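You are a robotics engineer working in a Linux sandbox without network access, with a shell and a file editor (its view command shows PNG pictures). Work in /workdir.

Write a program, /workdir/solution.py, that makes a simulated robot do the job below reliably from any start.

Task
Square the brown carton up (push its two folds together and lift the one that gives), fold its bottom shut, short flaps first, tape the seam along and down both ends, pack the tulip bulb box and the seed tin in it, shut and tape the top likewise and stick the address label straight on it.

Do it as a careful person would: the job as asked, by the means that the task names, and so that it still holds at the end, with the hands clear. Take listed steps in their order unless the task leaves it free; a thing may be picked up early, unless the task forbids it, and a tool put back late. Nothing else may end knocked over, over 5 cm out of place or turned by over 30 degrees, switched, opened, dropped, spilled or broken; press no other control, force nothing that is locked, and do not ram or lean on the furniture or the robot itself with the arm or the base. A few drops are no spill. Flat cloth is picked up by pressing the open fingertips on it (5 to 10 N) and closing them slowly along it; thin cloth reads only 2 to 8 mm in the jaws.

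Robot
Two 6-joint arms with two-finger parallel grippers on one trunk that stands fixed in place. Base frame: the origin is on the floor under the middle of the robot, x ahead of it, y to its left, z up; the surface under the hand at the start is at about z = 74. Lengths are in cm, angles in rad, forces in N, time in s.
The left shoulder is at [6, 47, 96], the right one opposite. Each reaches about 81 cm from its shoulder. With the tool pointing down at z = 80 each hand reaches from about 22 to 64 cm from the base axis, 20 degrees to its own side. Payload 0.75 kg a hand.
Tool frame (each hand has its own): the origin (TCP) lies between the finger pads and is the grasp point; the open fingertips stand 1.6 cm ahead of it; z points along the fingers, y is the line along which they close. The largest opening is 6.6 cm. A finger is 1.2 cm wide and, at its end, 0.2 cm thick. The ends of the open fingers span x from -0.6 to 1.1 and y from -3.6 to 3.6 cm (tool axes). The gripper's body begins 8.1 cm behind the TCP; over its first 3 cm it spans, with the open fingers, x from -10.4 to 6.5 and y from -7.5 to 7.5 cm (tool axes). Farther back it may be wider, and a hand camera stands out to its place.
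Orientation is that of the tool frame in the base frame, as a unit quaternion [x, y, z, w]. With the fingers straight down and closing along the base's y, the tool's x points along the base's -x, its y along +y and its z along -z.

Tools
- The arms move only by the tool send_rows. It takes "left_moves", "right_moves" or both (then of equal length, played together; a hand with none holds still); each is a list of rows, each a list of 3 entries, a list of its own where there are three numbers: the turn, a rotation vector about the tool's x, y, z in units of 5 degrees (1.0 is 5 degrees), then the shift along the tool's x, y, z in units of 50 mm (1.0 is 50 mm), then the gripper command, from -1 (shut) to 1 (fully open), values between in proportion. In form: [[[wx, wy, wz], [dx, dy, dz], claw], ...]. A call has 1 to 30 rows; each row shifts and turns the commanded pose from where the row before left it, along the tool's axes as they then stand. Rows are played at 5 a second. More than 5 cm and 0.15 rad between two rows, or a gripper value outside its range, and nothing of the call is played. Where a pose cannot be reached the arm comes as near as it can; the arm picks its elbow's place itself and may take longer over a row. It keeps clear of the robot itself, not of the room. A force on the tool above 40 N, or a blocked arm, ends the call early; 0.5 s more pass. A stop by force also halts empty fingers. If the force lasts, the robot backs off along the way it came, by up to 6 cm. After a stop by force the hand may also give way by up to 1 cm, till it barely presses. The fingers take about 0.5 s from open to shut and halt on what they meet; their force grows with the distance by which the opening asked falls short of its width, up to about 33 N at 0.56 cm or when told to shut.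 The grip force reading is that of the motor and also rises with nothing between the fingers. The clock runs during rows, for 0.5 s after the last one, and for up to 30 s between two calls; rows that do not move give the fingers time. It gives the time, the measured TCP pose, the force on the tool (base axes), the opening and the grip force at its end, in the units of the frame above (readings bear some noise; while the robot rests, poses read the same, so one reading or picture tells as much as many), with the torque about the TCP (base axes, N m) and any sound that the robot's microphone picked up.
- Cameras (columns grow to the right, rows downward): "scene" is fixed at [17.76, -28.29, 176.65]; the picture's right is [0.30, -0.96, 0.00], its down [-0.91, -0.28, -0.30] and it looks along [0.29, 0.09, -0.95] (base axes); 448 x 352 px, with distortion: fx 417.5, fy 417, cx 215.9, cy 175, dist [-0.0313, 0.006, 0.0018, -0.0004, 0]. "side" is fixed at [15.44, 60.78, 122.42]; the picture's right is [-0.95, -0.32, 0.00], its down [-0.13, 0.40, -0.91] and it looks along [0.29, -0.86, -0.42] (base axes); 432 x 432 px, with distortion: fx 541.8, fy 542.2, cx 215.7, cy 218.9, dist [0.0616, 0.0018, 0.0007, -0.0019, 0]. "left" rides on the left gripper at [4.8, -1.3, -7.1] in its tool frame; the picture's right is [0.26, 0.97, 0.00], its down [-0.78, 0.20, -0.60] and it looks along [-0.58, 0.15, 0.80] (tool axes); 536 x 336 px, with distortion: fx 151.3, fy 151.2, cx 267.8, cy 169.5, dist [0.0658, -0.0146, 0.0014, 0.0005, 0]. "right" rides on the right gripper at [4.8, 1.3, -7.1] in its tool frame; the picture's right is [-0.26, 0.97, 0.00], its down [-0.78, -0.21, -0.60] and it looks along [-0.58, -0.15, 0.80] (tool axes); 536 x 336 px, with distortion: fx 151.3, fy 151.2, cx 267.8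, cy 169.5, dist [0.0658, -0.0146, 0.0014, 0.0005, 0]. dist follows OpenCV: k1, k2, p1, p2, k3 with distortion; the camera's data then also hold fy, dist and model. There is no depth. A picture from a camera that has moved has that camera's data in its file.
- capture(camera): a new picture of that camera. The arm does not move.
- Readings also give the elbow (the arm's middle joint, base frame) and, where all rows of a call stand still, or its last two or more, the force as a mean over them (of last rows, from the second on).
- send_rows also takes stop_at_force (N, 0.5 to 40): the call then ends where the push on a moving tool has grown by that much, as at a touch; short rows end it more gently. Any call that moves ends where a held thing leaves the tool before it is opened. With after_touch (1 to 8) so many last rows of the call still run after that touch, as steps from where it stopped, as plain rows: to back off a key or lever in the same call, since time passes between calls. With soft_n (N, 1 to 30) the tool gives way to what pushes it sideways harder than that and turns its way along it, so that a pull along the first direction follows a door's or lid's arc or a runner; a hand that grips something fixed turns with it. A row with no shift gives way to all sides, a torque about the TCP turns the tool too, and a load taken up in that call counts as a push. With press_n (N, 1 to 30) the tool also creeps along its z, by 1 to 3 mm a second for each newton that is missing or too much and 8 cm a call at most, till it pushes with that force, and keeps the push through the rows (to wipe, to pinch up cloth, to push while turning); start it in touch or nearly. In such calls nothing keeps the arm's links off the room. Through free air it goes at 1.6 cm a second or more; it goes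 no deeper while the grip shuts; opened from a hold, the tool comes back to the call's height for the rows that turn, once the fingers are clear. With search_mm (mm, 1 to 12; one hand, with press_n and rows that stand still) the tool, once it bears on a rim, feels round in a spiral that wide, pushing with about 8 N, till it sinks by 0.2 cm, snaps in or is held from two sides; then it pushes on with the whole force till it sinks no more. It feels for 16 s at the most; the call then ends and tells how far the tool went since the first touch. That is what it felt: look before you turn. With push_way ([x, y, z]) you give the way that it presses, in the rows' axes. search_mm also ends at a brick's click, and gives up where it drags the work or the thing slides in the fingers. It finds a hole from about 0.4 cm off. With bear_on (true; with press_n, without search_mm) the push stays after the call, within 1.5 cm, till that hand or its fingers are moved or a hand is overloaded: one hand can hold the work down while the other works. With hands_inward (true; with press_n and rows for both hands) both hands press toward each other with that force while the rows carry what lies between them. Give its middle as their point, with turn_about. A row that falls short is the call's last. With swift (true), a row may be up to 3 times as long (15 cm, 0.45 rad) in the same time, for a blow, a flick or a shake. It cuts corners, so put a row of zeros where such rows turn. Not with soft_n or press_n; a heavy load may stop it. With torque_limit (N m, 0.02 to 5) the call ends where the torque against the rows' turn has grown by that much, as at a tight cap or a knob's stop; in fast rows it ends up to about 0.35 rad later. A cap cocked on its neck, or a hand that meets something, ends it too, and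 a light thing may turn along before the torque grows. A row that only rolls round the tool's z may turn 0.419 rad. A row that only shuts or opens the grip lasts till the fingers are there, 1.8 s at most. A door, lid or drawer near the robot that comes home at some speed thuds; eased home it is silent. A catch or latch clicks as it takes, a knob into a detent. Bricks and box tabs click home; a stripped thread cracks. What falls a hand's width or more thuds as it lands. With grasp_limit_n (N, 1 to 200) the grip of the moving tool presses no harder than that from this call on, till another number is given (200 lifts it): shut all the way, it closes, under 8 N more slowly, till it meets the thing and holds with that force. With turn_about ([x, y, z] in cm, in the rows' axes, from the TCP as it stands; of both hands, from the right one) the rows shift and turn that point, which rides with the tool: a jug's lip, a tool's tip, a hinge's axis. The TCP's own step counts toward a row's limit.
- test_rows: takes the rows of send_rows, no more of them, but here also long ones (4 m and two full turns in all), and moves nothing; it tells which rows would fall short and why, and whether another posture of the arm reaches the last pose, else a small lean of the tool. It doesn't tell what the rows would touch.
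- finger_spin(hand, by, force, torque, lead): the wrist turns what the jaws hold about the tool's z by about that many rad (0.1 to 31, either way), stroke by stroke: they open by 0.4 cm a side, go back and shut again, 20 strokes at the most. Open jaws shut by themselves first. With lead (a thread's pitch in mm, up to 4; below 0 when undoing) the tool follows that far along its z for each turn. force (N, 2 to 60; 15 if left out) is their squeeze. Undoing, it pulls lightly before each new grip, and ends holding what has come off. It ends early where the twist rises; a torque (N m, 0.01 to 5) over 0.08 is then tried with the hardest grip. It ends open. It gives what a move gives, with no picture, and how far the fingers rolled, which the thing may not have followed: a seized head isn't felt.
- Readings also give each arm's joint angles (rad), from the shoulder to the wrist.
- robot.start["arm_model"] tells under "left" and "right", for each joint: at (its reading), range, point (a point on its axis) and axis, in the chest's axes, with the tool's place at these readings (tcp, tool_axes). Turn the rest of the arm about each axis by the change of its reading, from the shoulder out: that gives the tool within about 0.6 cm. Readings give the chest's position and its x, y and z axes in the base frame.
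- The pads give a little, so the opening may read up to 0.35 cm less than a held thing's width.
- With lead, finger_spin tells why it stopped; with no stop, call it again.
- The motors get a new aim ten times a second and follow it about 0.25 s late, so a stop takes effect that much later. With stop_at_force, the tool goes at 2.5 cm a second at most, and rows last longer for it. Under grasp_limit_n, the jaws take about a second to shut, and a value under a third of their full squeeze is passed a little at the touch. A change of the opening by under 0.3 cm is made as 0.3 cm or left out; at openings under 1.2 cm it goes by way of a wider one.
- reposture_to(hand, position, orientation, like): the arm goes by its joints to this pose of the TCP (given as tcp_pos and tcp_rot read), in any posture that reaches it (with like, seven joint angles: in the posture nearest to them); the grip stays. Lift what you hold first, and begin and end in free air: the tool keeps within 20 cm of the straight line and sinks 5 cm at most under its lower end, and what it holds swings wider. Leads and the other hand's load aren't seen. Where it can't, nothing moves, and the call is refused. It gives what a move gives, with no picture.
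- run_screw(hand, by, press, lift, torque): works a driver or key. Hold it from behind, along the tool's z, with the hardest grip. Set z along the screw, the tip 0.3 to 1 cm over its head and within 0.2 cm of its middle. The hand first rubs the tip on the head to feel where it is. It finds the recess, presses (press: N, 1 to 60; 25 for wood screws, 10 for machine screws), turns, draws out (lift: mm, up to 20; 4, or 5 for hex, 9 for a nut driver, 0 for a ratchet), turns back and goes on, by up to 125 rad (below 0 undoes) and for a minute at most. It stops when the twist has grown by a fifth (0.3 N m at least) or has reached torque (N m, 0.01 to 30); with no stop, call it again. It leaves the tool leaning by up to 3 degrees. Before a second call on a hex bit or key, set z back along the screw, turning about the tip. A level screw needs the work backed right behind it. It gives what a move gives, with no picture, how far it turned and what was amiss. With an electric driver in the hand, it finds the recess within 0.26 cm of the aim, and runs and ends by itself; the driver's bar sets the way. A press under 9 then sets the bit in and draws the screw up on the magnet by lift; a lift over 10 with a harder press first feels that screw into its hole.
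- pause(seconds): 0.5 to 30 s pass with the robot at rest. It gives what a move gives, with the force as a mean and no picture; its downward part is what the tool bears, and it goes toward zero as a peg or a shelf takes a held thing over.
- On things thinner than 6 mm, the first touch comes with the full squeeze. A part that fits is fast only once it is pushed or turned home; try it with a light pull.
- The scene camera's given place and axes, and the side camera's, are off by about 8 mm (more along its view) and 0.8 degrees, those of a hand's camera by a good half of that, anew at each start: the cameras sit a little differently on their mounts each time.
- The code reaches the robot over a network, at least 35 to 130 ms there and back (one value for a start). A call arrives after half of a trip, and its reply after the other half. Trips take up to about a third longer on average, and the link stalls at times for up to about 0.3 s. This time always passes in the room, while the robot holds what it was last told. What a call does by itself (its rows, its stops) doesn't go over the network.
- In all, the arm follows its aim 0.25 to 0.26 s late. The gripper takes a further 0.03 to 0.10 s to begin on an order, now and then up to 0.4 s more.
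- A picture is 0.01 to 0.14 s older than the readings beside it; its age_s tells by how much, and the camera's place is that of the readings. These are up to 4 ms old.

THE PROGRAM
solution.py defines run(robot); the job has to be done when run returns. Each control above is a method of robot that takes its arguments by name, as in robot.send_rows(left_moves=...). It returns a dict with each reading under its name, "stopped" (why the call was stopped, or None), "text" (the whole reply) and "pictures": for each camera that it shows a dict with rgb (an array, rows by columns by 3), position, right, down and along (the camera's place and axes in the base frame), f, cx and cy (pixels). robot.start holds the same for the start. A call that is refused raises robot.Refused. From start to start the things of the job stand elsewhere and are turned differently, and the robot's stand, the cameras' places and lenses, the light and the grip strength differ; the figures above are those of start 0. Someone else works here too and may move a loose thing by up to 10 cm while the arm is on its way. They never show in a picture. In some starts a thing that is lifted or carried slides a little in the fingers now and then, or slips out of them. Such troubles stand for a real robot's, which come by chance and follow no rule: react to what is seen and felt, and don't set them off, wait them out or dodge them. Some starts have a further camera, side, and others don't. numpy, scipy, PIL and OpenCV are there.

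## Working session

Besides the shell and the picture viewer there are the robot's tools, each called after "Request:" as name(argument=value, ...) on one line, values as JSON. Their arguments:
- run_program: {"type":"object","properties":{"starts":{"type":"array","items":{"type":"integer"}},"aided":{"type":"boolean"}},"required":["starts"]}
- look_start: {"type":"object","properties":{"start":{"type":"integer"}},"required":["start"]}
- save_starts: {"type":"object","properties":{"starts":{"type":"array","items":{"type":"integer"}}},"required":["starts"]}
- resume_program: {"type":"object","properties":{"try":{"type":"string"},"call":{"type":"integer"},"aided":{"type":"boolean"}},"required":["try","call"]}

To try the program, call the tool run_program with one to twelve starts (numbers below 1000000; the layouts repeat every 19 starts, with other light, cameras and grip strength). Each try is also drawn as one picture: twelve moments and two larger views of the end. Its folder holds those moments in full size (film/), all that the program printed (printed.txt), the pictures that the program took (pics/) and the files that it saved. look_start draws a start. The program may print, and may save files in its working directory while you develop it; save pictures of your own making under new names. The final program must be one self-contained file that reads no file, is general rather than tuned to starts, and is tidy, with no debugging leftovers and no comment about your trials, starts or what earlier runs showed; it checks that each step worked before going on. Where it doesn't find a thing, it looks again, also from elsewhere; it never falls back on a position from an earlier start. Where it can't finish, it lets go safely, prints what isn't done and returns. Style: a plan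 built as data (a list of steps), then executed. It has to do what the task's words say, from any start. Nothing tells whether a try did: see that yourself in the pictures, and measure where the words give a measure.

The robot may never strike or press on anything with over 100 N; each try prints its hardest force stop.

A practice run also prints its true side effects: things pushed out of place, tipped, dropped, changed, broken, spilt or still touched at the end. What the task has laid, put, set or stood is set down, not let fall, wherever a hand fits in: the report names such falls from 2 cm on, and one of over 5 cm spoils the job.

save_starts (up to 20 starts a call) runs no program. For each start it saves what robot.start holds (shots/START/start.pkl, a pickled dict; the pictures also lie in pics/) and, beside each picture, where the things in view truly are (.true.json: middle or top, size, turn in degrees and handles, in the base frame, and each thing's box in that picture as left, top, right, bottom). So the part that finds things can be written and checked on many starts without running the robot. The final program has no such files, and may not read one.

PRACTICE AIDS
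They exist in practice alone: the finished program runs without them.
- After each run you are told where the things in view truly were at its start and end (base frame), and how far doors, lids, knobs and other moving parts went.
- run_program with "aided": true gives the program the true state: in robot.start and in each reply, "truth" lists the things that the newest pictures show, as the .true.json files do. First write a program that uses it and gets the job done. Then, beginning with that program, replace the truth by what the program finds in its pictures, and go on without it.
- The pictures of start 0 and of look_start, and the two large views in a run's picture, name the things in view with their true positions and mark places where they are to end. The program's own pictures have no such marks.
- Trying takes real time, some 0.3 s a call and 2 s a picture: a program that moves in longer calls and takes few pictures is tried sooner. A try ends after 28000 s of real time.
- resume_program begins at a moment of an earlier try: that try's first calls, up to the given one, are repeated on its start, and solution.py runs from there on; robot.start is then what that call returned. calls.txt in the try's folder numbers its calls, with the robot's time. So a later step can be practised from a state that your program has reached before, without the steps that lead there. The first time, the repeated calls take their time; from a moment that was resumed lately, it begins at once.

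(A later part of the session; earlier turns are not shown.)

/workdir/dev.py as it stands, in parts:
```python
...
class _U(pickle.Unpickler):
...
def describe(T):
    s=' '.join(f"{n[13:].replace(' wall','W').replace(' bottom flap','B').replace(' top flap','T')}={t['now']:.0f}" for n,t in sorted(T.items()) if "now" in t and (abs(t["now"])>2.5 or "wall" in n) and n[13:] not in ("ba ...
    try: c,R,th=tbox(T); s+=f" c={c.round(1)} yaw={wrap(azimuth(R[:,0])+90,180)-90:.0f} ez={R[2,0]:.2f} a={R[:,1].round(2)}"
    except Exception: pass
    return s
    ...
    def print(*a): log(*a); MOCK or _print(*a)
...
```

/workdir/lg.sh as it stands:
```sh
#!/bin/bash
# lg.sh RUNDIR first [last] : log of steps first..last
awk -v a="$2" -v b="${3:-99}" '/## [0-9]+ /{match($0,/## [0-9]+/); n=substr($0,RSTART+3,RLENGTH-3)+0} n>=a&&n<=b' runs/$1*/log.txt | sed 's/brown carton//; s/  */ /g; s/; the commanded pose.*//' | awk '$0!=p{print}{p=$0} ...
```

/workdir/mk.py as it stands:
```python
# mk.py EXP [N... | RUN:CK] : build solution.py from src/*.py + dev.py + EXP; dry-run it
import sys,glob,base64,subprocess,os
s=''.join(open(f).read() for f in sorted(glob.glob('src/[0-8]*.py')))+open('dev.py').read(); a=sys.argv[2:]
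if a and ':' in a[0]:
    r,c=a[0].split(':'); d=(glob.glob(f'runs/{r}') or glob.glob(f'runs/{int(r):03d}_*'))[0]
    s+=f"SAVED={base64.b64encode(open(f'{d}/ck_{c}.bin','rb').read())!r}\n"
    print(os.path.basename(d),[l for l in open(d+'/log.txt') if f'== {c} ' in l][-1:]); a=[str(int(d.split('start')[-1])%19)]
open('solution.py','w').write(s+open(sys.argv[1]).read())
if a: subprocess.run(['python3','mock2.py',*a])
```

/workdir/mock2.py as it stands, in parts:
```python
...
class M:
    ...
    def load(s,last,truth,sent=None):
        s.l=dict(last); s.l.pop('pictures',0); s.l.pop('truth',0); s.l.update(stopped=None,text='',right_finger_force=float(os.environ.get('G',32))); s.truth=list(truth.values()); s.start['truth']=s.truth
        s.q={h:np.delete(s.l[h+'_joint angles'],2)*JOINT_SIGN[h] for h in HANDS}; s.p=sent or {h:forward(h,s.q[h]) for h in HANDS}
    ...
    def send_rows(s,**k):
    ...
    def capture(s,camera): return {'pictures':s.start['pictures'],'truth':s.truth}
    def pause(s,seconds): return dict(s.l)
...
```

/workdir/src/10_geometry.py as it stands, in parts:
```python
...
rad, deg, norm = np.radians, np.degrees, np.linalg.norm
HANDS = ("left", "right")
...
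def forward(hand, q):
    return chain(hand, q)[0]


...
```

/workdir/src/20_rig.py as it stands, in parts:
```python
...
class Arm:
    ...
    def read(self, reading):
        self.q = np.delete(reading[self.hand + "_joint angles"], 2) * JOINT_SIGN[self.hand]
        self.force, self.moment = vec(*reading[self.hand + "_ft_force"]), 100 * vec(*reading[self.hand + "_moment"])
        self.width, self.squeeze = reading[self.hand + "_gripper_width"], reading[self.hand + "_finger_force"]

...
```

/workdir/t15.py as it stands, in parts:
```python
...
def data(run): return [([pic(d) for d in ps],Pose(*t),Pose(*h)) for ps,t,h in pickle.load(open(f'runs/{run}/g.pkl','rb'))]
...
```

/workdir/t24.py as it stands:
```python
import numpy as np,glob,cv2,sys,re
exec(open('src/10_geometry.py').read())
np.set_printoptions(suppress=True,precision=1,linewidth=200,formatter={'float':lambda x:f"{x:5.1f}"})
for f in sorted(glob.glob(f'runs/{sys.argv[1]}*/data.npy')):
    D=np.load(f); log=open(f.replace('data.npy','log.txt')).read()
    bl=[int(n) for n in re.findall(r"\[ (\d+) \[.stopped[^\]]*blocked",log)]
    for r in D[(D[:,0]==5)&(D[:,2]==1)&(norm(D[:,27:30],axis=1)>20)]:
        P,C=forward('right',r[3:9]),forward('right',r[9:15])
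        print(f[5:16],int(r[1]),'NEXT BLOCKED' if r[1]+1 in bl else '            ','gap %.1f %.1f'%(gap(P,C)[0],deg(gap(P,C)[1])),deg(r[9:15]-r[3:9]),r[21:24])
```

```bash
cd /workdir && for s in 20 21 29; do echo "--- $s"; W=170 ./lg.sh 103_start$s 9 9 | tail -n +5 | sed 's/\. / /g; s/\.\]/]/g; s/\[ /[/g' | head -$([ $s = 29 ] && echo 7 || echo 11); done; for s in 20 21 29 33; do echo "--- $s"; W=130 ./lg.sh 103_start$s 5 5 | grep -v "changed by" | head -11 | sed 's/\] \[[^]]*\] F/] F/'; done
```

```text
--- 20
0 [-3.9 11.1 5 ] F[-8 -2 1] [0.2 -2.6 -2.5] F[1 -3 -4] 4.72 0.2 box [-0.3 -0.7 -5.2] yaw 0 tilt [0 0] th 89 lB96 rB97
7 [-3.9 10.1 5.1] F[-6 -5 1] [0.2 -2.6 -2.5] F[0 1 -4] 4.76 0.0 box [-0.3 -0.7 -5.1] yaw 1 tilt [0 0] th 88 bB3 lB96 rB98
14 [-4 9.4 5 ] F[-6 -8 -1] [0.1 -2.8 -2.7] F[-1 3 -3] 4.76 0.0 box [-0.3 -0.8 -5.2] yaw 1 tilt [0 0] th 88 bB8 lB97 rB99
20 [-4 8.9 5 ] F[-3 -9 -2] [0.2 -2.9 -2.7] F[-1 6 -3] 4.76 0.0 box [-0.3 -0.9 -5.2] yaw 1 tilt [0 0] th 88 bB14 lB97 rB99
30 [-4.1 8.3 4.8] F[-4 -9 -3] [0.2 -2.9 -2.8] F[-1 5 -2] 4.8 0.0 box [-0.3 -1 -5.2] yaw 1 tilt [0 0] th 88 bB20 lB97 rB99
40 [-4.1 8.1 4.8] F[-3 -9 -5] [0.2 -2.9 -2.8] F[-1 5 -3] 4.8 0.0 box [-0.3 -1 -5.2] yaw 1 tilt [0 0] th 88 bB23 lB97 rB99
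50 [-4.2 8.2 4.6] F[-1 -8 -10] [0.2 -2.9 -2.8] F[-3 6 -2] 4.8 0.0 box [-0.3 -1 -5.2] yaw 1 tilt [0 0] th 88 bB23 lB97 rB99
60 [-4.2 8 4.5] F[5 -7 -15] [0.2 -2.9 -2.8] F[-2 6 -3] 4.76 0.1 box [-0.3 -1 -5.2] yaw 1 tilt [0 0] th 88 bB24 lB97 rB99
70 [-4.1 8.1 4.5] F[11 -6 -22] [0.3 -2.9 -2.8] F[-3 5 -3] 4.76 0.0 box [-0.2 -0.9 -5.2] yaw 1 tilt [0 0] th 88 bB24 lB97 rB99
80 [-4 8 4.3] F[13 -7 -28] [0.5 -2.8 -2.8] F[-3 5 -3] 4.76 0.1 box [-0.1 -0.9 -5.2] yaw 1 tilt [0 0] th 88 bB25 lB97 rB99
90 [-3.9 8 4.4] F[16 -3 -31] [0.5 -2.8 -2.8] F[-3 4 -3] 4.8 0.1 box [-0 -0.8 -5.2] yaw 1 tilt [0 0] th 88 bB26 lB97 rB99
--- 21
0 [-4.1 11.9 5.3] F[-8 -4 1] [-0 -2.5 -1.9] F[0 -1 -10] 4.02 0.1 box [-0.1 0.7 -5.2] yaw 1 tilt [0 0] th 88 bB3 fB-9 lB83 rB83
7 [-4.2 11.3 5.3] F[-6 -7 2] [-0 -2.6 -2 ] F[-0 1 -9] 4.02 0.1 box [-0.1 0.7 -5.2] yaw 1 tilt [0 0] th 88 bB8 fB-9 lB83 rB84
14 [-4.3 10.6 5.2] F[-6 -10 0] [-0 -2.8 -2.1] F[-2 4 -9] 3.98 0.0 box [-0.2 0.5 -5.2] yaw 1 tilt [0 0] th 88 bB14 fB-9 lB84 rB85
20 [-4.2 10 5.1] F[-1 -11 -2] [-0 -2.8 -2.1] F[-3 5 -10] 3.94 0.0 box [-0.1 0.5 -5.2] yaw 1 tilt [0 0] th 89 bB20 fB-9 fT3 lB85 rB85
30 [-4.2 9.2 4.8] F[-1 -11 -2] [-0 -2.9 -2.3] F[-2 5 -9] 3.94 0.0 box [-0.2 0.4 -5.2] yaw 1 tilt [0 0] th 89 bB28 fB-9 fT3 lB86 rB86
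40 [-4.1 7.2 4.1] F[-5 -7 -3] [-0.1 -3 -2.4] F[-1 2 -4] 3.9 0.0 box [-0.2 0.2 -5.2] yaw 1 tilt [0 0] th 89 bB50 fB-9 fT4 lB87 rB88
50 [-4.1 5.3 3.6] F[-5 -4 -4] [-0.1 -3 -2.5] F[-0 2 -4] 3.9 0.1 box [-0.2 0.2 -5.2] yaw 1 tilt [0 0] th 89 bB60 fB-9 fT4 lB88 rB88
60 [-4.1 4.9 3.1] F[-0 -3 -6] [-0.1 -3 -2.6] F[0 1 -2] 3.9 0.0 box [-0.2 0.2 -5.2] yaw 1 tilt [0 0] th 89 bB66 fB-9 fT4 lB88 rB89
70 [-4.1 4.8 1.6] F[-1 -2 -8] [-0.1 -3 -2.6] F[-0 0 -2] 3.9 0.0 box [-0.2 0.2 -5.2] yaw 1 tilt [0 0] th 89 bB77 fB-9 fT4 lB89 rB89
80 [-4.1 5.6 0.4] F[-1 -2 -8] [-0.1 -3 -2.6] F[1 1 0] 3.94 0.0 box [-0.2 0.2 -5.2] yaw 1 tilt [0 0] th 89 bB88 fB-9 fT4 lB90 rB90
90 [-4 5.6 0 ] F[3 -1 -12] [-0 -3 -2.6] F[0 0 -0] 3.94 0.1 box [-0.2 0.2 -5.2] yaw 1 tilt [0 0] th 89 bB90 fB-9 fT4 lB90 rB90
--- 29
0 [-4.1 11.2 4.7] F[-7 -3 1] [0.1 -2.4 -1.8] F[1 -1 -7] 4.49 0.1 box [0.1 0.1 -5.2] yaw 0 tilt [0 0] th 89 lB88 rB87
7 [-4.3 10.7 4.8] F[-4 -4 4] [0.1 -2.5 -2 ] F[-1 2 -6] 4.49 0.0 box [0.1 -0 -5.2] yaw 1 tilt [0 0] th 88 bB4 lB90 rB89
14 [-4.1 10 4.9] F[-2 -6 2] [0.2 -2.7 -2.1] F[-2 4 -5] 4.49 0.1 box [0.1 -0.1 -5.1] yaw 1 tilt [0 0] th 89 bB10 lB90 rB89
20 [-4.2 9.3 4.8] F[-3 -8 -1] [0.2 -2.8 -2.2] F[-1 4 -4] 4.49 0.0 box [0.1 -0.2 -5.2] yaw 1 tilt [0 0] th 89 bB15 lB91 rB90
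30 [-4.1 8.3 4.4] F[-3 -9 -2] [0.1 -2.9 -2.2] F[-2 5 -3] 4.49 0.0 box [0.1 -0.3 -5.2] yaw 1 tilt [0 0] th 89 bB27 lB91 rB90
40 [-4.1 7.7 4 ] F[0 -8 -3] [0.1 -2.9 -2.2] F[-2 5 -4] 4.49 0.0 box [0.1 -0.3 -5.2] yaw 1 tilt [0 0] th 89 bB38 lB91 rB90
50 [-4.1 7 3.5] F[-0 -7 -5] [0.1 -2.9 -2.2] F[-2 3 -4] 4.49 0.1 box [0.1 -0.3 -5.2] yaw 1 tilt [0 0] th 89 bB46 lB92 rB90
--- 20
## 5 push the folds together and lift one
 see lying carton (38.2,-7.7,-91) [1.7] m=0.95 #120 | 
 l tip [38. -6.4 74. ] err [-0.04 0.35 -0.01] F [-5. 24. 4.] w 0.0
 r tip [ 37.8 -43.5 74.2] err [0.38 0.93 0.42] F [ 2. -22. -3.] w 0.0
 l tip [38.2 -6.4 74. ] err [0.4 0.4 0.04] F [ 1. 10. -2.] w 0.0
 r tip [ 37.8 -40.9 82.2] err [ 0.61 -0.32 0.71] F [ -0. -12. -0.] w 0.0
 l tip [38.2 -6.4 74. ] err [ 0.43 0.49 -0.06] F [-5. 17. 3.] w 0.0
 r tip [ 37.8 -40.9 82.2] err [ 0.86 -0.1 1.28] F [ -1. -12. 1.] w 0.0
 see lying carton (37.1,-7.7,-89) [1.4] m=0.96 #150 | 
Trouble with 'push the folds together and lift one': the fold did not give
## 5 push the folds together and lift one
--- 21
## 5 push the folds together and lift one
 see lying carton (33.8,-5.8,-91) [2.2] m=1.00 #133 | 
 l tip [34.1 -5.2 73.9] err [-0.13 0.01 -0.03] F [-1. 22. 7.] w 0.0
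 r tip [ 33.1 -42.2 74.1] err [0.4 0.73 0.54] F [ 2. -22. -4.] w 0.0
 l tip [33.8 -5.2 73.9] err [0.09 0.29 0. ] F [-4. 15. -2.] w 0.0
 r tip [ 33.1 -39.7 82.2] err [ 0.41 -0.24 0.62] F [ -1. -14. -2.] w 0.0
 l tip [33.8 -5.2 73.9] err [ 0.13 0.31 -0.05] F [ 0. 12. 3.] w 0.0
 r tip [ 33.1 -39.7 82.2] err [ 0.43 -0.17 0.99] F [ -3. -14. 1.] w 0.0
 see lying carton (32.3,-5.8,-88) [1.8] m=0.99 #163 | 
Trouble with 'push the folds together and lift one': the fold did not give
## 5 push the folds together and lift one
--- 29
## 5 push the folds together and lift one
 see lying carton (37.1,0.4,-83) [1.3] m=0.99 #109 | front err [0.1 0.2] 0.7
 l tip [37.2 1.2 74. ] err [-0.31 -0.06 0.01] F [-3. 22. 4.] w 0.0
 r tip [ 41.3 -35.7 73.9] err [0.23 0.71 0.5 ] F [ 5. -22. -3.] w 0.0
 l tip [37. 1.1 74. ] err [ 0. 0.01 -0.05] F [-0. 8. 4.] w 0.0
 r tip [ 41. -33.1 82.2] err [ 0.97 -0.48 0.92] F [ 3. -13. 1.] w 0.0
 l tip [37. 1.1 74. ] err [-0.04 0. -0.02] F [0. 8. 3.] w 0.0
 r tip [ 41. -33.1 82.2] err [ 1.11 -0.26 1.36] F [ 2. -14. 2.] w 0.0
 see lying carton (36.2,0.6,-82) [1.1] m=0.99 #139 | front err [0.2 0.2] -0.1
Trouble with 'push the folds together and lift one': the fold did not give
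## 5 push the folds together and lift one
--- 33
## 5 push the folds together and lift one
 see lying carton (35.1,-7.6,-81) [1.8] m=0.97 #115 | 
 l tip [35. -6.5 74.1] err [-0.42 0.08 0. ] F [-4. 23. 2.] w 0.0
 r tip [ 40.9 -43.1 74.1] err [0.34 0.69 0.37] F [ 4. -23. -2.] w 0.0
 [ 132 ['stopped in row 1 (left hand): the force on the tool passed its limit at 40 N (the readings are from after the stop)
Trouble with 'push the folds together and lift one': stopped in row 1 (left hand): the force on the tool passed its limit at 40 N 
 [ 134 ['stopped in row 3 (right hand): the arm was blocked (hand on something outside)
Trouble with letting go: stopped in row 3 (right hand): the arm was blocked (hand on something outside)
THUD ## 5 push the folds together and lift one
 see lying carton (36.3,-10.9,-72) [2.] m=0.99 #141 | 
 see lying carton (35.0,-7.5,-81) [1.8] m=1.00 #158 | 
```

```bash
cd /workdir && python3 - <<'E'
import numpy as np,cv2
exec(open('src/10_geometry.py').read())
np.set_printoptions(suppress=True,precision=1,linewidth=200,formatter={'float':lambda x:f"{x:5.1f}"})
D=np.load('runs/103_start20/data.npy'); D=D[(D[:,0]==9)&(D[:,2]==0)][-8:]
for r in D:
    P=forward('left',r[3:9]); F=r[21:24]; M=100*r[24:27]
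    print(deg(r[3:9]),deg(r[9:15]-r[3:9]),'F',F@P.R,'M',M@P.R)
from PIL import Image
im=Image.open('runs/103_start20/film.png'); print(im.size); im.crop((0,600,im.size[0],im.size[1])).save('v/a.png')
E
```

```text
[-38.0  36.0  74.1 -75.7  47.5  74.9] [ -3.6  -2.2   0.7  -0.2   0.0  -0.1] F [ -4.1   8.5  -2.7] M [ 29.3  10.4   3.8]
[-38.8  35.2  75.8 -76.7  46.0  75.5] [ -3.6  -1.6   0.5  -0.1   0.2   0.4] F [ -5.9   8.2  -2.1] M [ 24.5  10.9  -1.3]
[-39.1  34.8  76.8 -77.7  45.0  76.1] [ -3.9  -1.1   1.0  -0.5  -0.0   1.4] F [ -6.7   7.5  -3.8] M [ 26.1   7.8 -12.2]
[-39.2  34.5  78.1 -80.1  43.9  77.9] [ -4.1  -0.3   1.0   0.3  -0.1   1.5] F [-10.2   4.5  -6.5] M [ 38.2   2.9 -20.0]
[-39.3  34.4  78.9 -81.8  43.5  78.6] [ -4.0   0.8   1.3   0.3  -0.6   2.8] F [-11.8  -0.5 -13.1] M [ 65.2   0.6 -26.7]
[-39.3  34.5  79.5 -84.3  43.2  79.7] [ -3.8   2.0   1.5   0.9  -1.0   3.9] F [-14.8  -6.3 -20.0] M [ 65.8  16.1 -48.2]
[-39.4  34.7  79.9 -86.2  42.8  80.7] [ -3.2   2.8   1.7   1.0  -1.2   5.1] F [-19.7  -8.4 -23.6] M [101.0  16.3 -59.6]
[-39.5  34.7  80.4 -88.1  42.6  81.8] [ -2.5   3.8   1.7   1.2  -1.3   6.1] F [-20.0 -14.0 -24.9] M [ 84.3  20.7 -73.5]
(1280, 1000)
```

View /workdir/v/a.png

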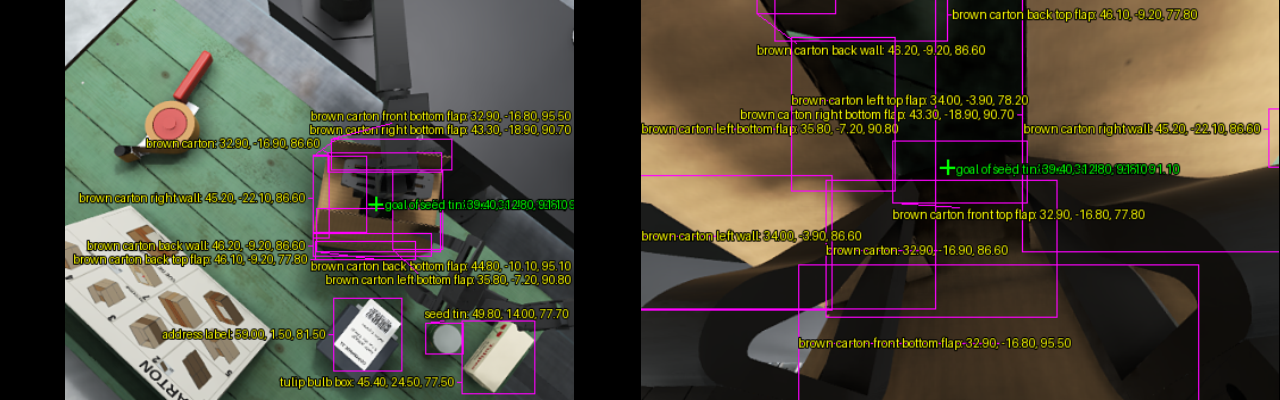

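```bash
cd /workdir && ls runs/103_start20/film runs/103_start20/pics | tail -32 | tr '\n' ' '; cat > e3.py <<'E'
def run(robot):
    r=robot.pause(seconds=0.5)
    def s(r): print(*[(r[h+'_tcp_pos'],r[h+'_ft_force'],r[h+'_moment']) for h in HANDS])
    s(r)
    for c in ('left','right','side','scene'):
        try: print(describe({t['name']:t for t in robot.capture(camera=c)['truth']}))
        except Exception: pass
    for i in range(3):
        s(robot.send_rows(right_moves=[[[0,0,0],[0,0,-0.04],r['right_gripper_width']/3.3-1+0.02]]*2))
        print(describe({t['name']:t for t in robot.capture(camera='scene')['truth']}))
E
python3 mk.py e3.py
```

```text
(no output)
```

Request:
resume_program(try="103_start20", call=285, aided=true)

```text
start 20: the program ran to its end; ended at 472 s after 11 calls; force stops 0; side effects: order carton back bottom is still touched; order carton left bottom is still touched; order carton right bottom is still touched; picture: runs/104_start20/film.png
truly, at the start (base frame, cm): brown carton middle [45.0, -22.0, 74.2], turned -90.0 degrees; tulip bulb box middle [40.5, -3.3, 77.5], turned -2.0 degrees; brown carton inside top [40.5, -22.0, 81.8], turned -90.0 degrees; seed tin middle [47.4, 8.4, 77.7], turned -31.0 degrees; address label middle [59.0, 1.5, 81.5], turned -90.0 degrees; brown carton left bottom flap middle [36.5, -19.0, 74.8], turned to 0.0 degrees (shut 90.0, open 0.0); brown carton front bottom flap middle [36.1, -22.0, 74.2], turned to 0.0 degrees (shut 90.0, open 0.0); brown carton left wall middle [45.0, -19.0, 74.8], turned to 2.0 degrees (shut 90.0, open 0.0); brown carton back bottom flap middle [36.1, -37.0, 75.1], turned to 0.0 degrees (shut 90.0, open 0.0); label feeder middle [61.6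, 1.5, 77.7], turned -90.0 degrees; brown carton back wall middle [45.0, -37.0, 75.1], turned to 178.0 degrees (shut 90.0, open 0.0); brown carton right bottom flap middle [36.5, -40.0, 74.4], turned to -0.0 degrees (shut 90.0, open 0.0); brown carton left top flap middle [53.5, -19.0, 74.8], turned to 0.0 degrees (shut 90.0, open 0.0); brown carton front top flap middle [53.9, -22.0, 74.2], turned to 0.0 degrees (shut 90.0, open 0.0); brown carton right wall middle [45.0, -40.0, 74.4], turned to 2.0 degrees (shut 90.0, open 0.0); brown carton back top flap middle [53.9, -37.0, 75.1], turned to 0.0 degrees (shut 90.0, open 0.0)
truly, at the end (base frame, cm): brown carton middle [32.6, -17.0, 86.6], turned -58.0 degrees; tulip bulb box middle [45.4, 24.5, 77.5], turned -2.0 degrees; brown carton inside top [39.1, -12.9, 91.1], turned -58.0 degrees; seed tin middle [49.8, 14.0, 77.7], turned -31.0 degrees; address label middle [59.0, 1.5, 81.5], turned -90.0 degrees; brown carton back bottom flap middle [44.5, -10.0, 95.2], turned to 23.1 degrees (shut 90.0, open 0.0); brown carton left bottom flap middle [35.5, -7.3, 91.0], turned to 95.3 degrees (shut 90.0, open 0.0); brown carton right bottom flap middle [42.9, -18.9, 90.9], turned to 96.5 degrees (shut 90.0, open 0.0); brown carton front bottom flap middle [32.6, -17.0, 95.5], turned to 0.3 degrees (shut 90.0, open 0.0); brown carton back wall middle [45.8, -9.2, 86.6], turned to 91.4 degrees (shut 90.0, open 0.0); brown carton right wall middle [44.8, -22.2, 86.6], turned to 88.6 degrees (shut 90.0, open 0.0); brown carton left wall middle [33.6, -4.0, 86.6], turned to 88.6 degrees (shut 90.0, open 0.0); brown carton front top flap middle [32.7, -16.9, 77.8], turned to 2.4 degrees (shut 90.0, open 0.0); brown carton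 back top flap middle [45.9, -9.1, 77.8], turned to -1.4 degrees (shut 90.0, open 0.0); brown carton right top flap middle [44.8, -22.2, 78.2], turned to 0.1 degrees (shut 90.0, open 0.0); brown carton left top flap middle [33.6, -4.0, 78.2], turned to 0.1 degrees (shut 90.0, open 0.0)
truly, parts that move: brown carton left bottom flap turns from 90 (shut) to 0 (open) degrees: 0 at the start, 0 to 96.6 on the way, 95.3 at the end; brown carton front bottom flap turns from 90 (shut) to 0 (open) degrees: 0 at the start, 0 to 0.3 on the way, 0.3 at the end; brown carton left wall turns from 90 (shut) to 0 (open) degrees: 2 at the start, 2 to 135 on the way, 88.6 at the end; brown carton back bottom flap turns from 90 (shut) to 0 (open) degrees: 0 at the start, -5.5 to 24 on the way, 23.1 at the end; brown carton back wall turns from 90 (shut) to 0 (open) degrees: 178 at the start, 45 to 178 on the way, 91.4 at the end; brown carton right bottom flap turns from 90 (shut) to 0 (open) degrees: -0 at the start, -0 to 144.1 on the way, 96.5 at the end; brown carton left top flap turns from 90 (shut) to 0 (open) degrees: 0 at the start, 0 to 0.1 on the way, 0.1 at the end; brown carton front top flap turns from 90 (shut) to 0 (open) degrees: 0 at the start, 0 to 2.4 on the way, 2.4 at the end
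([45.47, -2.78, 97.93], [-0.5, 12.8, 21.9], [-0.21, 0.67, -0.53]) ([37.73, -13.57, 90.52], [-3.6, -4.7, 2.3], [0.4, -0.39, 0.0])
backB=24 leftB=96 leftW=88 rightB=98 c=[ 39.4 -12.9  86.6] yaw=-59 ez=0.00 a=[ 0.  0. -1.]
backB=24 leftB=96 leftW=88 rightB=98 c=[ 39.4 -12.9  86.6] yaw=-59 ez=0.00 a=[ 0.  0. -1.]
backB=24 leftB=96 leftW=88 rightB=98 c=[ 39.4 -12.9  86.6] yaw=-59 ez=0.00 a=[ 0.  0. -1.]
backB=24 leftB=96 leftW=88 rightB=98 c=[ 39.4 -12.9  86.6] yaw=-59 ez=0.00 a=[ 0.  0. -1.]
([45.43, -2.86, 97.94], [0.4, 12.1, 21.4], [-0.26, 0.67, -0.5]) ([37.66, -13.67, 90.52], [-3.3, -4.0, 1.8], [0.49, -0.67, 0.03])
backB=24 leftB=97 leftW=88 rightB=98 c=[ 39.4 -12.9  86.6] yaw=-58 ez=0.00 a=[ 0.  0. -1.]
([45.32, -2.92, 97.96], [0.6, 11.8, 21.8], [-0.26, 0.67, -0.46]) ([37.55, -13.75, 90.64], [-5.3, -5.7, -0.4], [0.47, -0.62, 0.03])
backB=23 leftB=96 leftW=89 rightB=97 c=[ 39.2 -13.   86.6] yaw=-58 ez=0.00 a=[ 0.  0. -1.]
([45.28, -2.96, 97.96], [0.7, 9.8, 21.0], [-0.27, 0.65, -0.49]) ([37.5, -13.81, 90.74], [-4.8, -4.5, -2.1], [0.44, -0.56, -0.01])
backB=23 leftB=95 leftW=89 rightB=96 c=[ 39.2 -13.1  86.6] yaw=-58 ez=0.00 a=[ 0.  0. -1.]
```

```bash
cd /workdir && ls runs/104_start20/pics | head -20 | tr '\n' ' '; python3 - <<'E'
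from PIL import Image
import glob
W=Image.new('RGB',(1400,640))
f=sorted(glob.glob('runs/104_start20/pics/*_left.png'))[-1]; W.paste(Image.open(f).crop((70,0,470,320)).resize((800,640),Image.LANCZOS).point(lambda v:min(255,int(255*(v/255)**0.6))),(0,0))
f=sorted(glob.glob('runs/104_start20/pics/*_side.png'))[-1]; W.paste(Image.open(f).resize((600,600),Image.LANCZOS).point(lambda v:min(255,int(255*(v/255)**0.6))),(800,0))
W.save('v/a.png')
E
```

```text
329_left.json 329_left.png 330_right.json 330_right.png 331_side.json 331_side.png 332_scene.json 332_scene.png 334_scene.json 334_scene.png 336_scene.json 336_scene.png 338_scene.json 338_scene.png 
```

View /workdir/v/a.png

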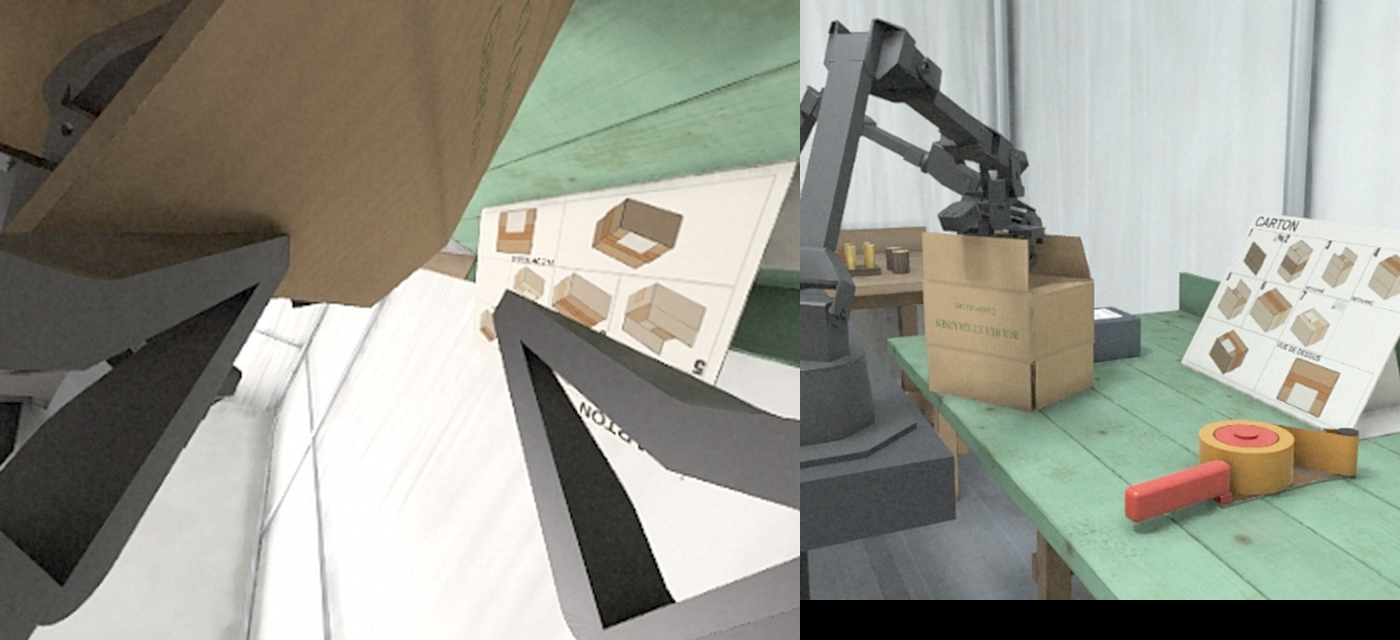

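```bash
cd /workdir
for s in 20 21 29 33; do echo "--- $s"; W=130 ./lg.sh 103_start$s 5 5 | grep -v "changed by" | tail -8 | head -4 | sed 's/\] \[[^]]*\] F/] F/'; done; python3 t24.py 103 | cut -c1-16,29-130
```

```text
--- 20
 l tip [37. -6.8 73.9] err [-0.06 0.19 0.01] F [-3. 22. 7.] w 0.0
 r tip [ 37.8 -43.9 74.2] err [0.36 0.8 0.34] F [ 1. -25. -3.] w 0.0
 l tip [37.1 -6.8 73.9] err [-0.38 -0.16 0.07] F [-3. 9. -0.] w 0.0
 r tip [ 37.7 -41.3 82.2] err [0.46 0.87 0.94] F [ 2. -6. -1.] w 0.0
--- 21
 l tip [32.4 -5.2 73.9] err [-0.29 -0.04 -0.03] F [-1. 22. -0.] w 0.0
 r tip [ 33.3 -42.2 74.1] err [0.26 0.78 0.5 ] F [ 2. -22. -4.] w 0.0
 l tip [32.3 -5.2 73.9] err [-0.31 -0.39 0.34] F [-3. 8. 0.] w 0.0
 r tip [ 33.2 -39.6 82.2] err [0.24 0.79 0.74] F [-0. -6. -2.] w 0.0
--- 29
 l tip [35.7 1.8 74. ] err [-0.07 0.03 0.01] F [-4. 20. 3.] w 0.0
 r tip [ 41.1 -34.9 73.9] err [0.11 0.67 0.45] F [ 2. -23. -2.] w 0.0
 l tip [36. 1.8 74. ] err [-0.18 -0.17 -0.02] F [ 1. 4. -2.] w 0.0
 r tip [ 40.8 -32.4 82.2] err [0.1 1.32 1.06] F [ 2. -6. -1.] w 0.0
--- 33
 l tip [34.5 -6.3 74.1] err [-0.33 -0.01 0.04] F [-3. 24. 5.] w 0.0
 r tip [ 40.4 -42.9 74.1] err [0.42 0.55 0.36] F [ 6. -26. -4.] w 0.0
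 l tip [34.8 -6.2 74.1] err [-0.36 -0.19 0.02] F [-0. 5. -1.] w 0.0
 r tip [ 40. -40.3 82.2] err [0.66 1. 0.92] F [ 1. -7. -2.] w 0.0
103_start20 135  gap 4.0 4.7 [  5.9  -0.8  -0.5   2.6  -0.6  -0.5] [  3.1 -22.4  -2.6]
103_start20 136  gap 4.0 4.7 [  5.9  -0.8  -0.5   2.4  -0.6  -0.2] [  1.9 -21.9  -2.9]
103_start20 137  gap 4.1 4.4 [  5.9  -0.8  -0.7   2.8  -0.3  -0.2] [  1.6 -21.6  -2.6]
103_start20 138  gap 3.8 3.9 [  5.4  -0.5  -0.0   3.5  -0.3  -0.8] [  5.8 -22.6   0.3]
103_start20 140  gap 4.7 4.7 [  6.4  -0.3  -0.3   3.7  -0.4   0.3] [  1.8 -22.9   4.4]
103_start20 167  gap 4.4 4.8 [  6.8  -0.9  -0.6   2.0  -0.2   0.7] [  1.1 -24.6  -1.8]
103_start20 168  gap 4.3 4.9 [  6.8  -0.9  -0.5   2.0  -0.2   0.6] [  0.6 -24.7  -2.6]
103_start20 169  gap 4.5 4.1 [  6.8  -0.8  -0.5   2.1  -0.4   1.6] [ -0.3 -24.9  -0.9]
103_start20 170  gap 4.2 3.7 [  6.1  -0.4   0.0   3.3  -0.1   0.3] [  2.3 -26.7   1.5]
103_start21 148  gap 3.0 3.7 [  4.8  -0.7  -0.9   2.4  -0.1  -0.4] [  2.8 -22.5  -3.4]
103_start21 149  gap 2.9 3.6 [  4.8  -0.5  -0.9   2.4  -0.1  -0.4] [  2.2 -22.0  -3.7]
103_start21 150  gap 3.3 3.5 [  5.1  -0.7  -1.4   2.2   0.1   0.6] [ -2.5 -23.1  -2.7]
103_start21 151  gap 2.9 2.8 [  4.5  -0.6  -0.4   3.3   0.1  -0.4] [  3.8 -25.7  -0.8]
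103_start21 153  gap 4.4 4.6 [  6.5  -0.1  -1.4   4.0  -0.7   0.9] [ -4.3 -29.9   4.7]
103_start21 182  gap 3.1 3.7 [  5.4  -0.6  -0.8   1.8  -0.3   0.7] [  2.8 -21.8  -2.8]
103_start21 183  gap 3.1 3.7 [  5.4  -0.6  -0.8   1.8  -0.3   0.7] [  2.5 -22.4  -3.9]
103_start21 184  gap 3.3 3.7 [  5.5  -0.5  -1.0   2.1  -0.3   0.7] [ -0.5 -24.2  -2.0]
103_start21 185  gap 3.1 3.3 [  5.0  -0.4  -0.5   3.4  -0.2  -0.4] [  3.6 -26.8  -0.1]
103_start29 124  gap 4.2 4.7 [  5.7  -1.1   0.1   2.0  -0.2  -0.2] [  2.9 -19.3  -2.4]
103_start29 125  gap 4.9 5.2 [  6.6  -1.1   0.1   2.4  -0.3  -0.1] [  5.3 -21.7  -2.6]
103_start29 126  gap 5.2 5.2 [  7.0  -1.4   0.1   2.3  -0.6   0.7] [  2.8 -21.2  -1.9]
103_start29 127  gap 4.7 4.2 [  6.2  -0.9   0.1   2.5   0.1   0.5] [  7.2 -21.4   0.5]
103_start29 158  gap 4.5 4.9 [  5.8  -0.7  -1.0   2.3  -0.4  -0.2] [  5.7 -17.2  -2.5]
103_start29 159  gap 5.0 5.4 [  6.5  -0.8  -0.9   2.6  -0.7  -0.2] [  2.1 -22.9  -2.4]
103_start29 160  gap 5.0 4.3 [  6.6  -0.6  -1.0   2.3  -0.0   1.2] [  3.1 -20.2  -0.5]
103_start29 161  gap 4.7 4.0 [  5.9  -0.3  -0.2   3.5  -0.4   0.1] [  8.3 -21.2   1.1]
103_start33 130  gap 4.1 3.9 [  5.8  -0.7  -0.1   2.6   0.4   0.1] [  3.5 -22.4  -3.4]
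103_start33 131  gap 4.7 4.6 [  6.8  -0.7  -0.0   2.7   0.4   0.4] [  3.8 -22.8  -2.2]
103_start33 173  gap 4.1 4.0 [  5.9  -0.9   0.1   2.5   0.0   0.2] [  6.4 -23.6  -2.0]
103_start33 174  gap 4.8 4.6 [  7.0  -0.9   0.2   3.0   0.1   0.3] [  6.0 -26.0  -3.7]
103_start33 175  gap 5.0 4.4 [  7.2  -0.8   0.1   2.9  -0.3   1.0] [  4.3 -23.5  -0.6]
103_start33 176  gap 4.6 3.9 [  6.3  -0.2   0.1   3.4   0.1   0.4] [  2.5 -26.1   1.6]
```

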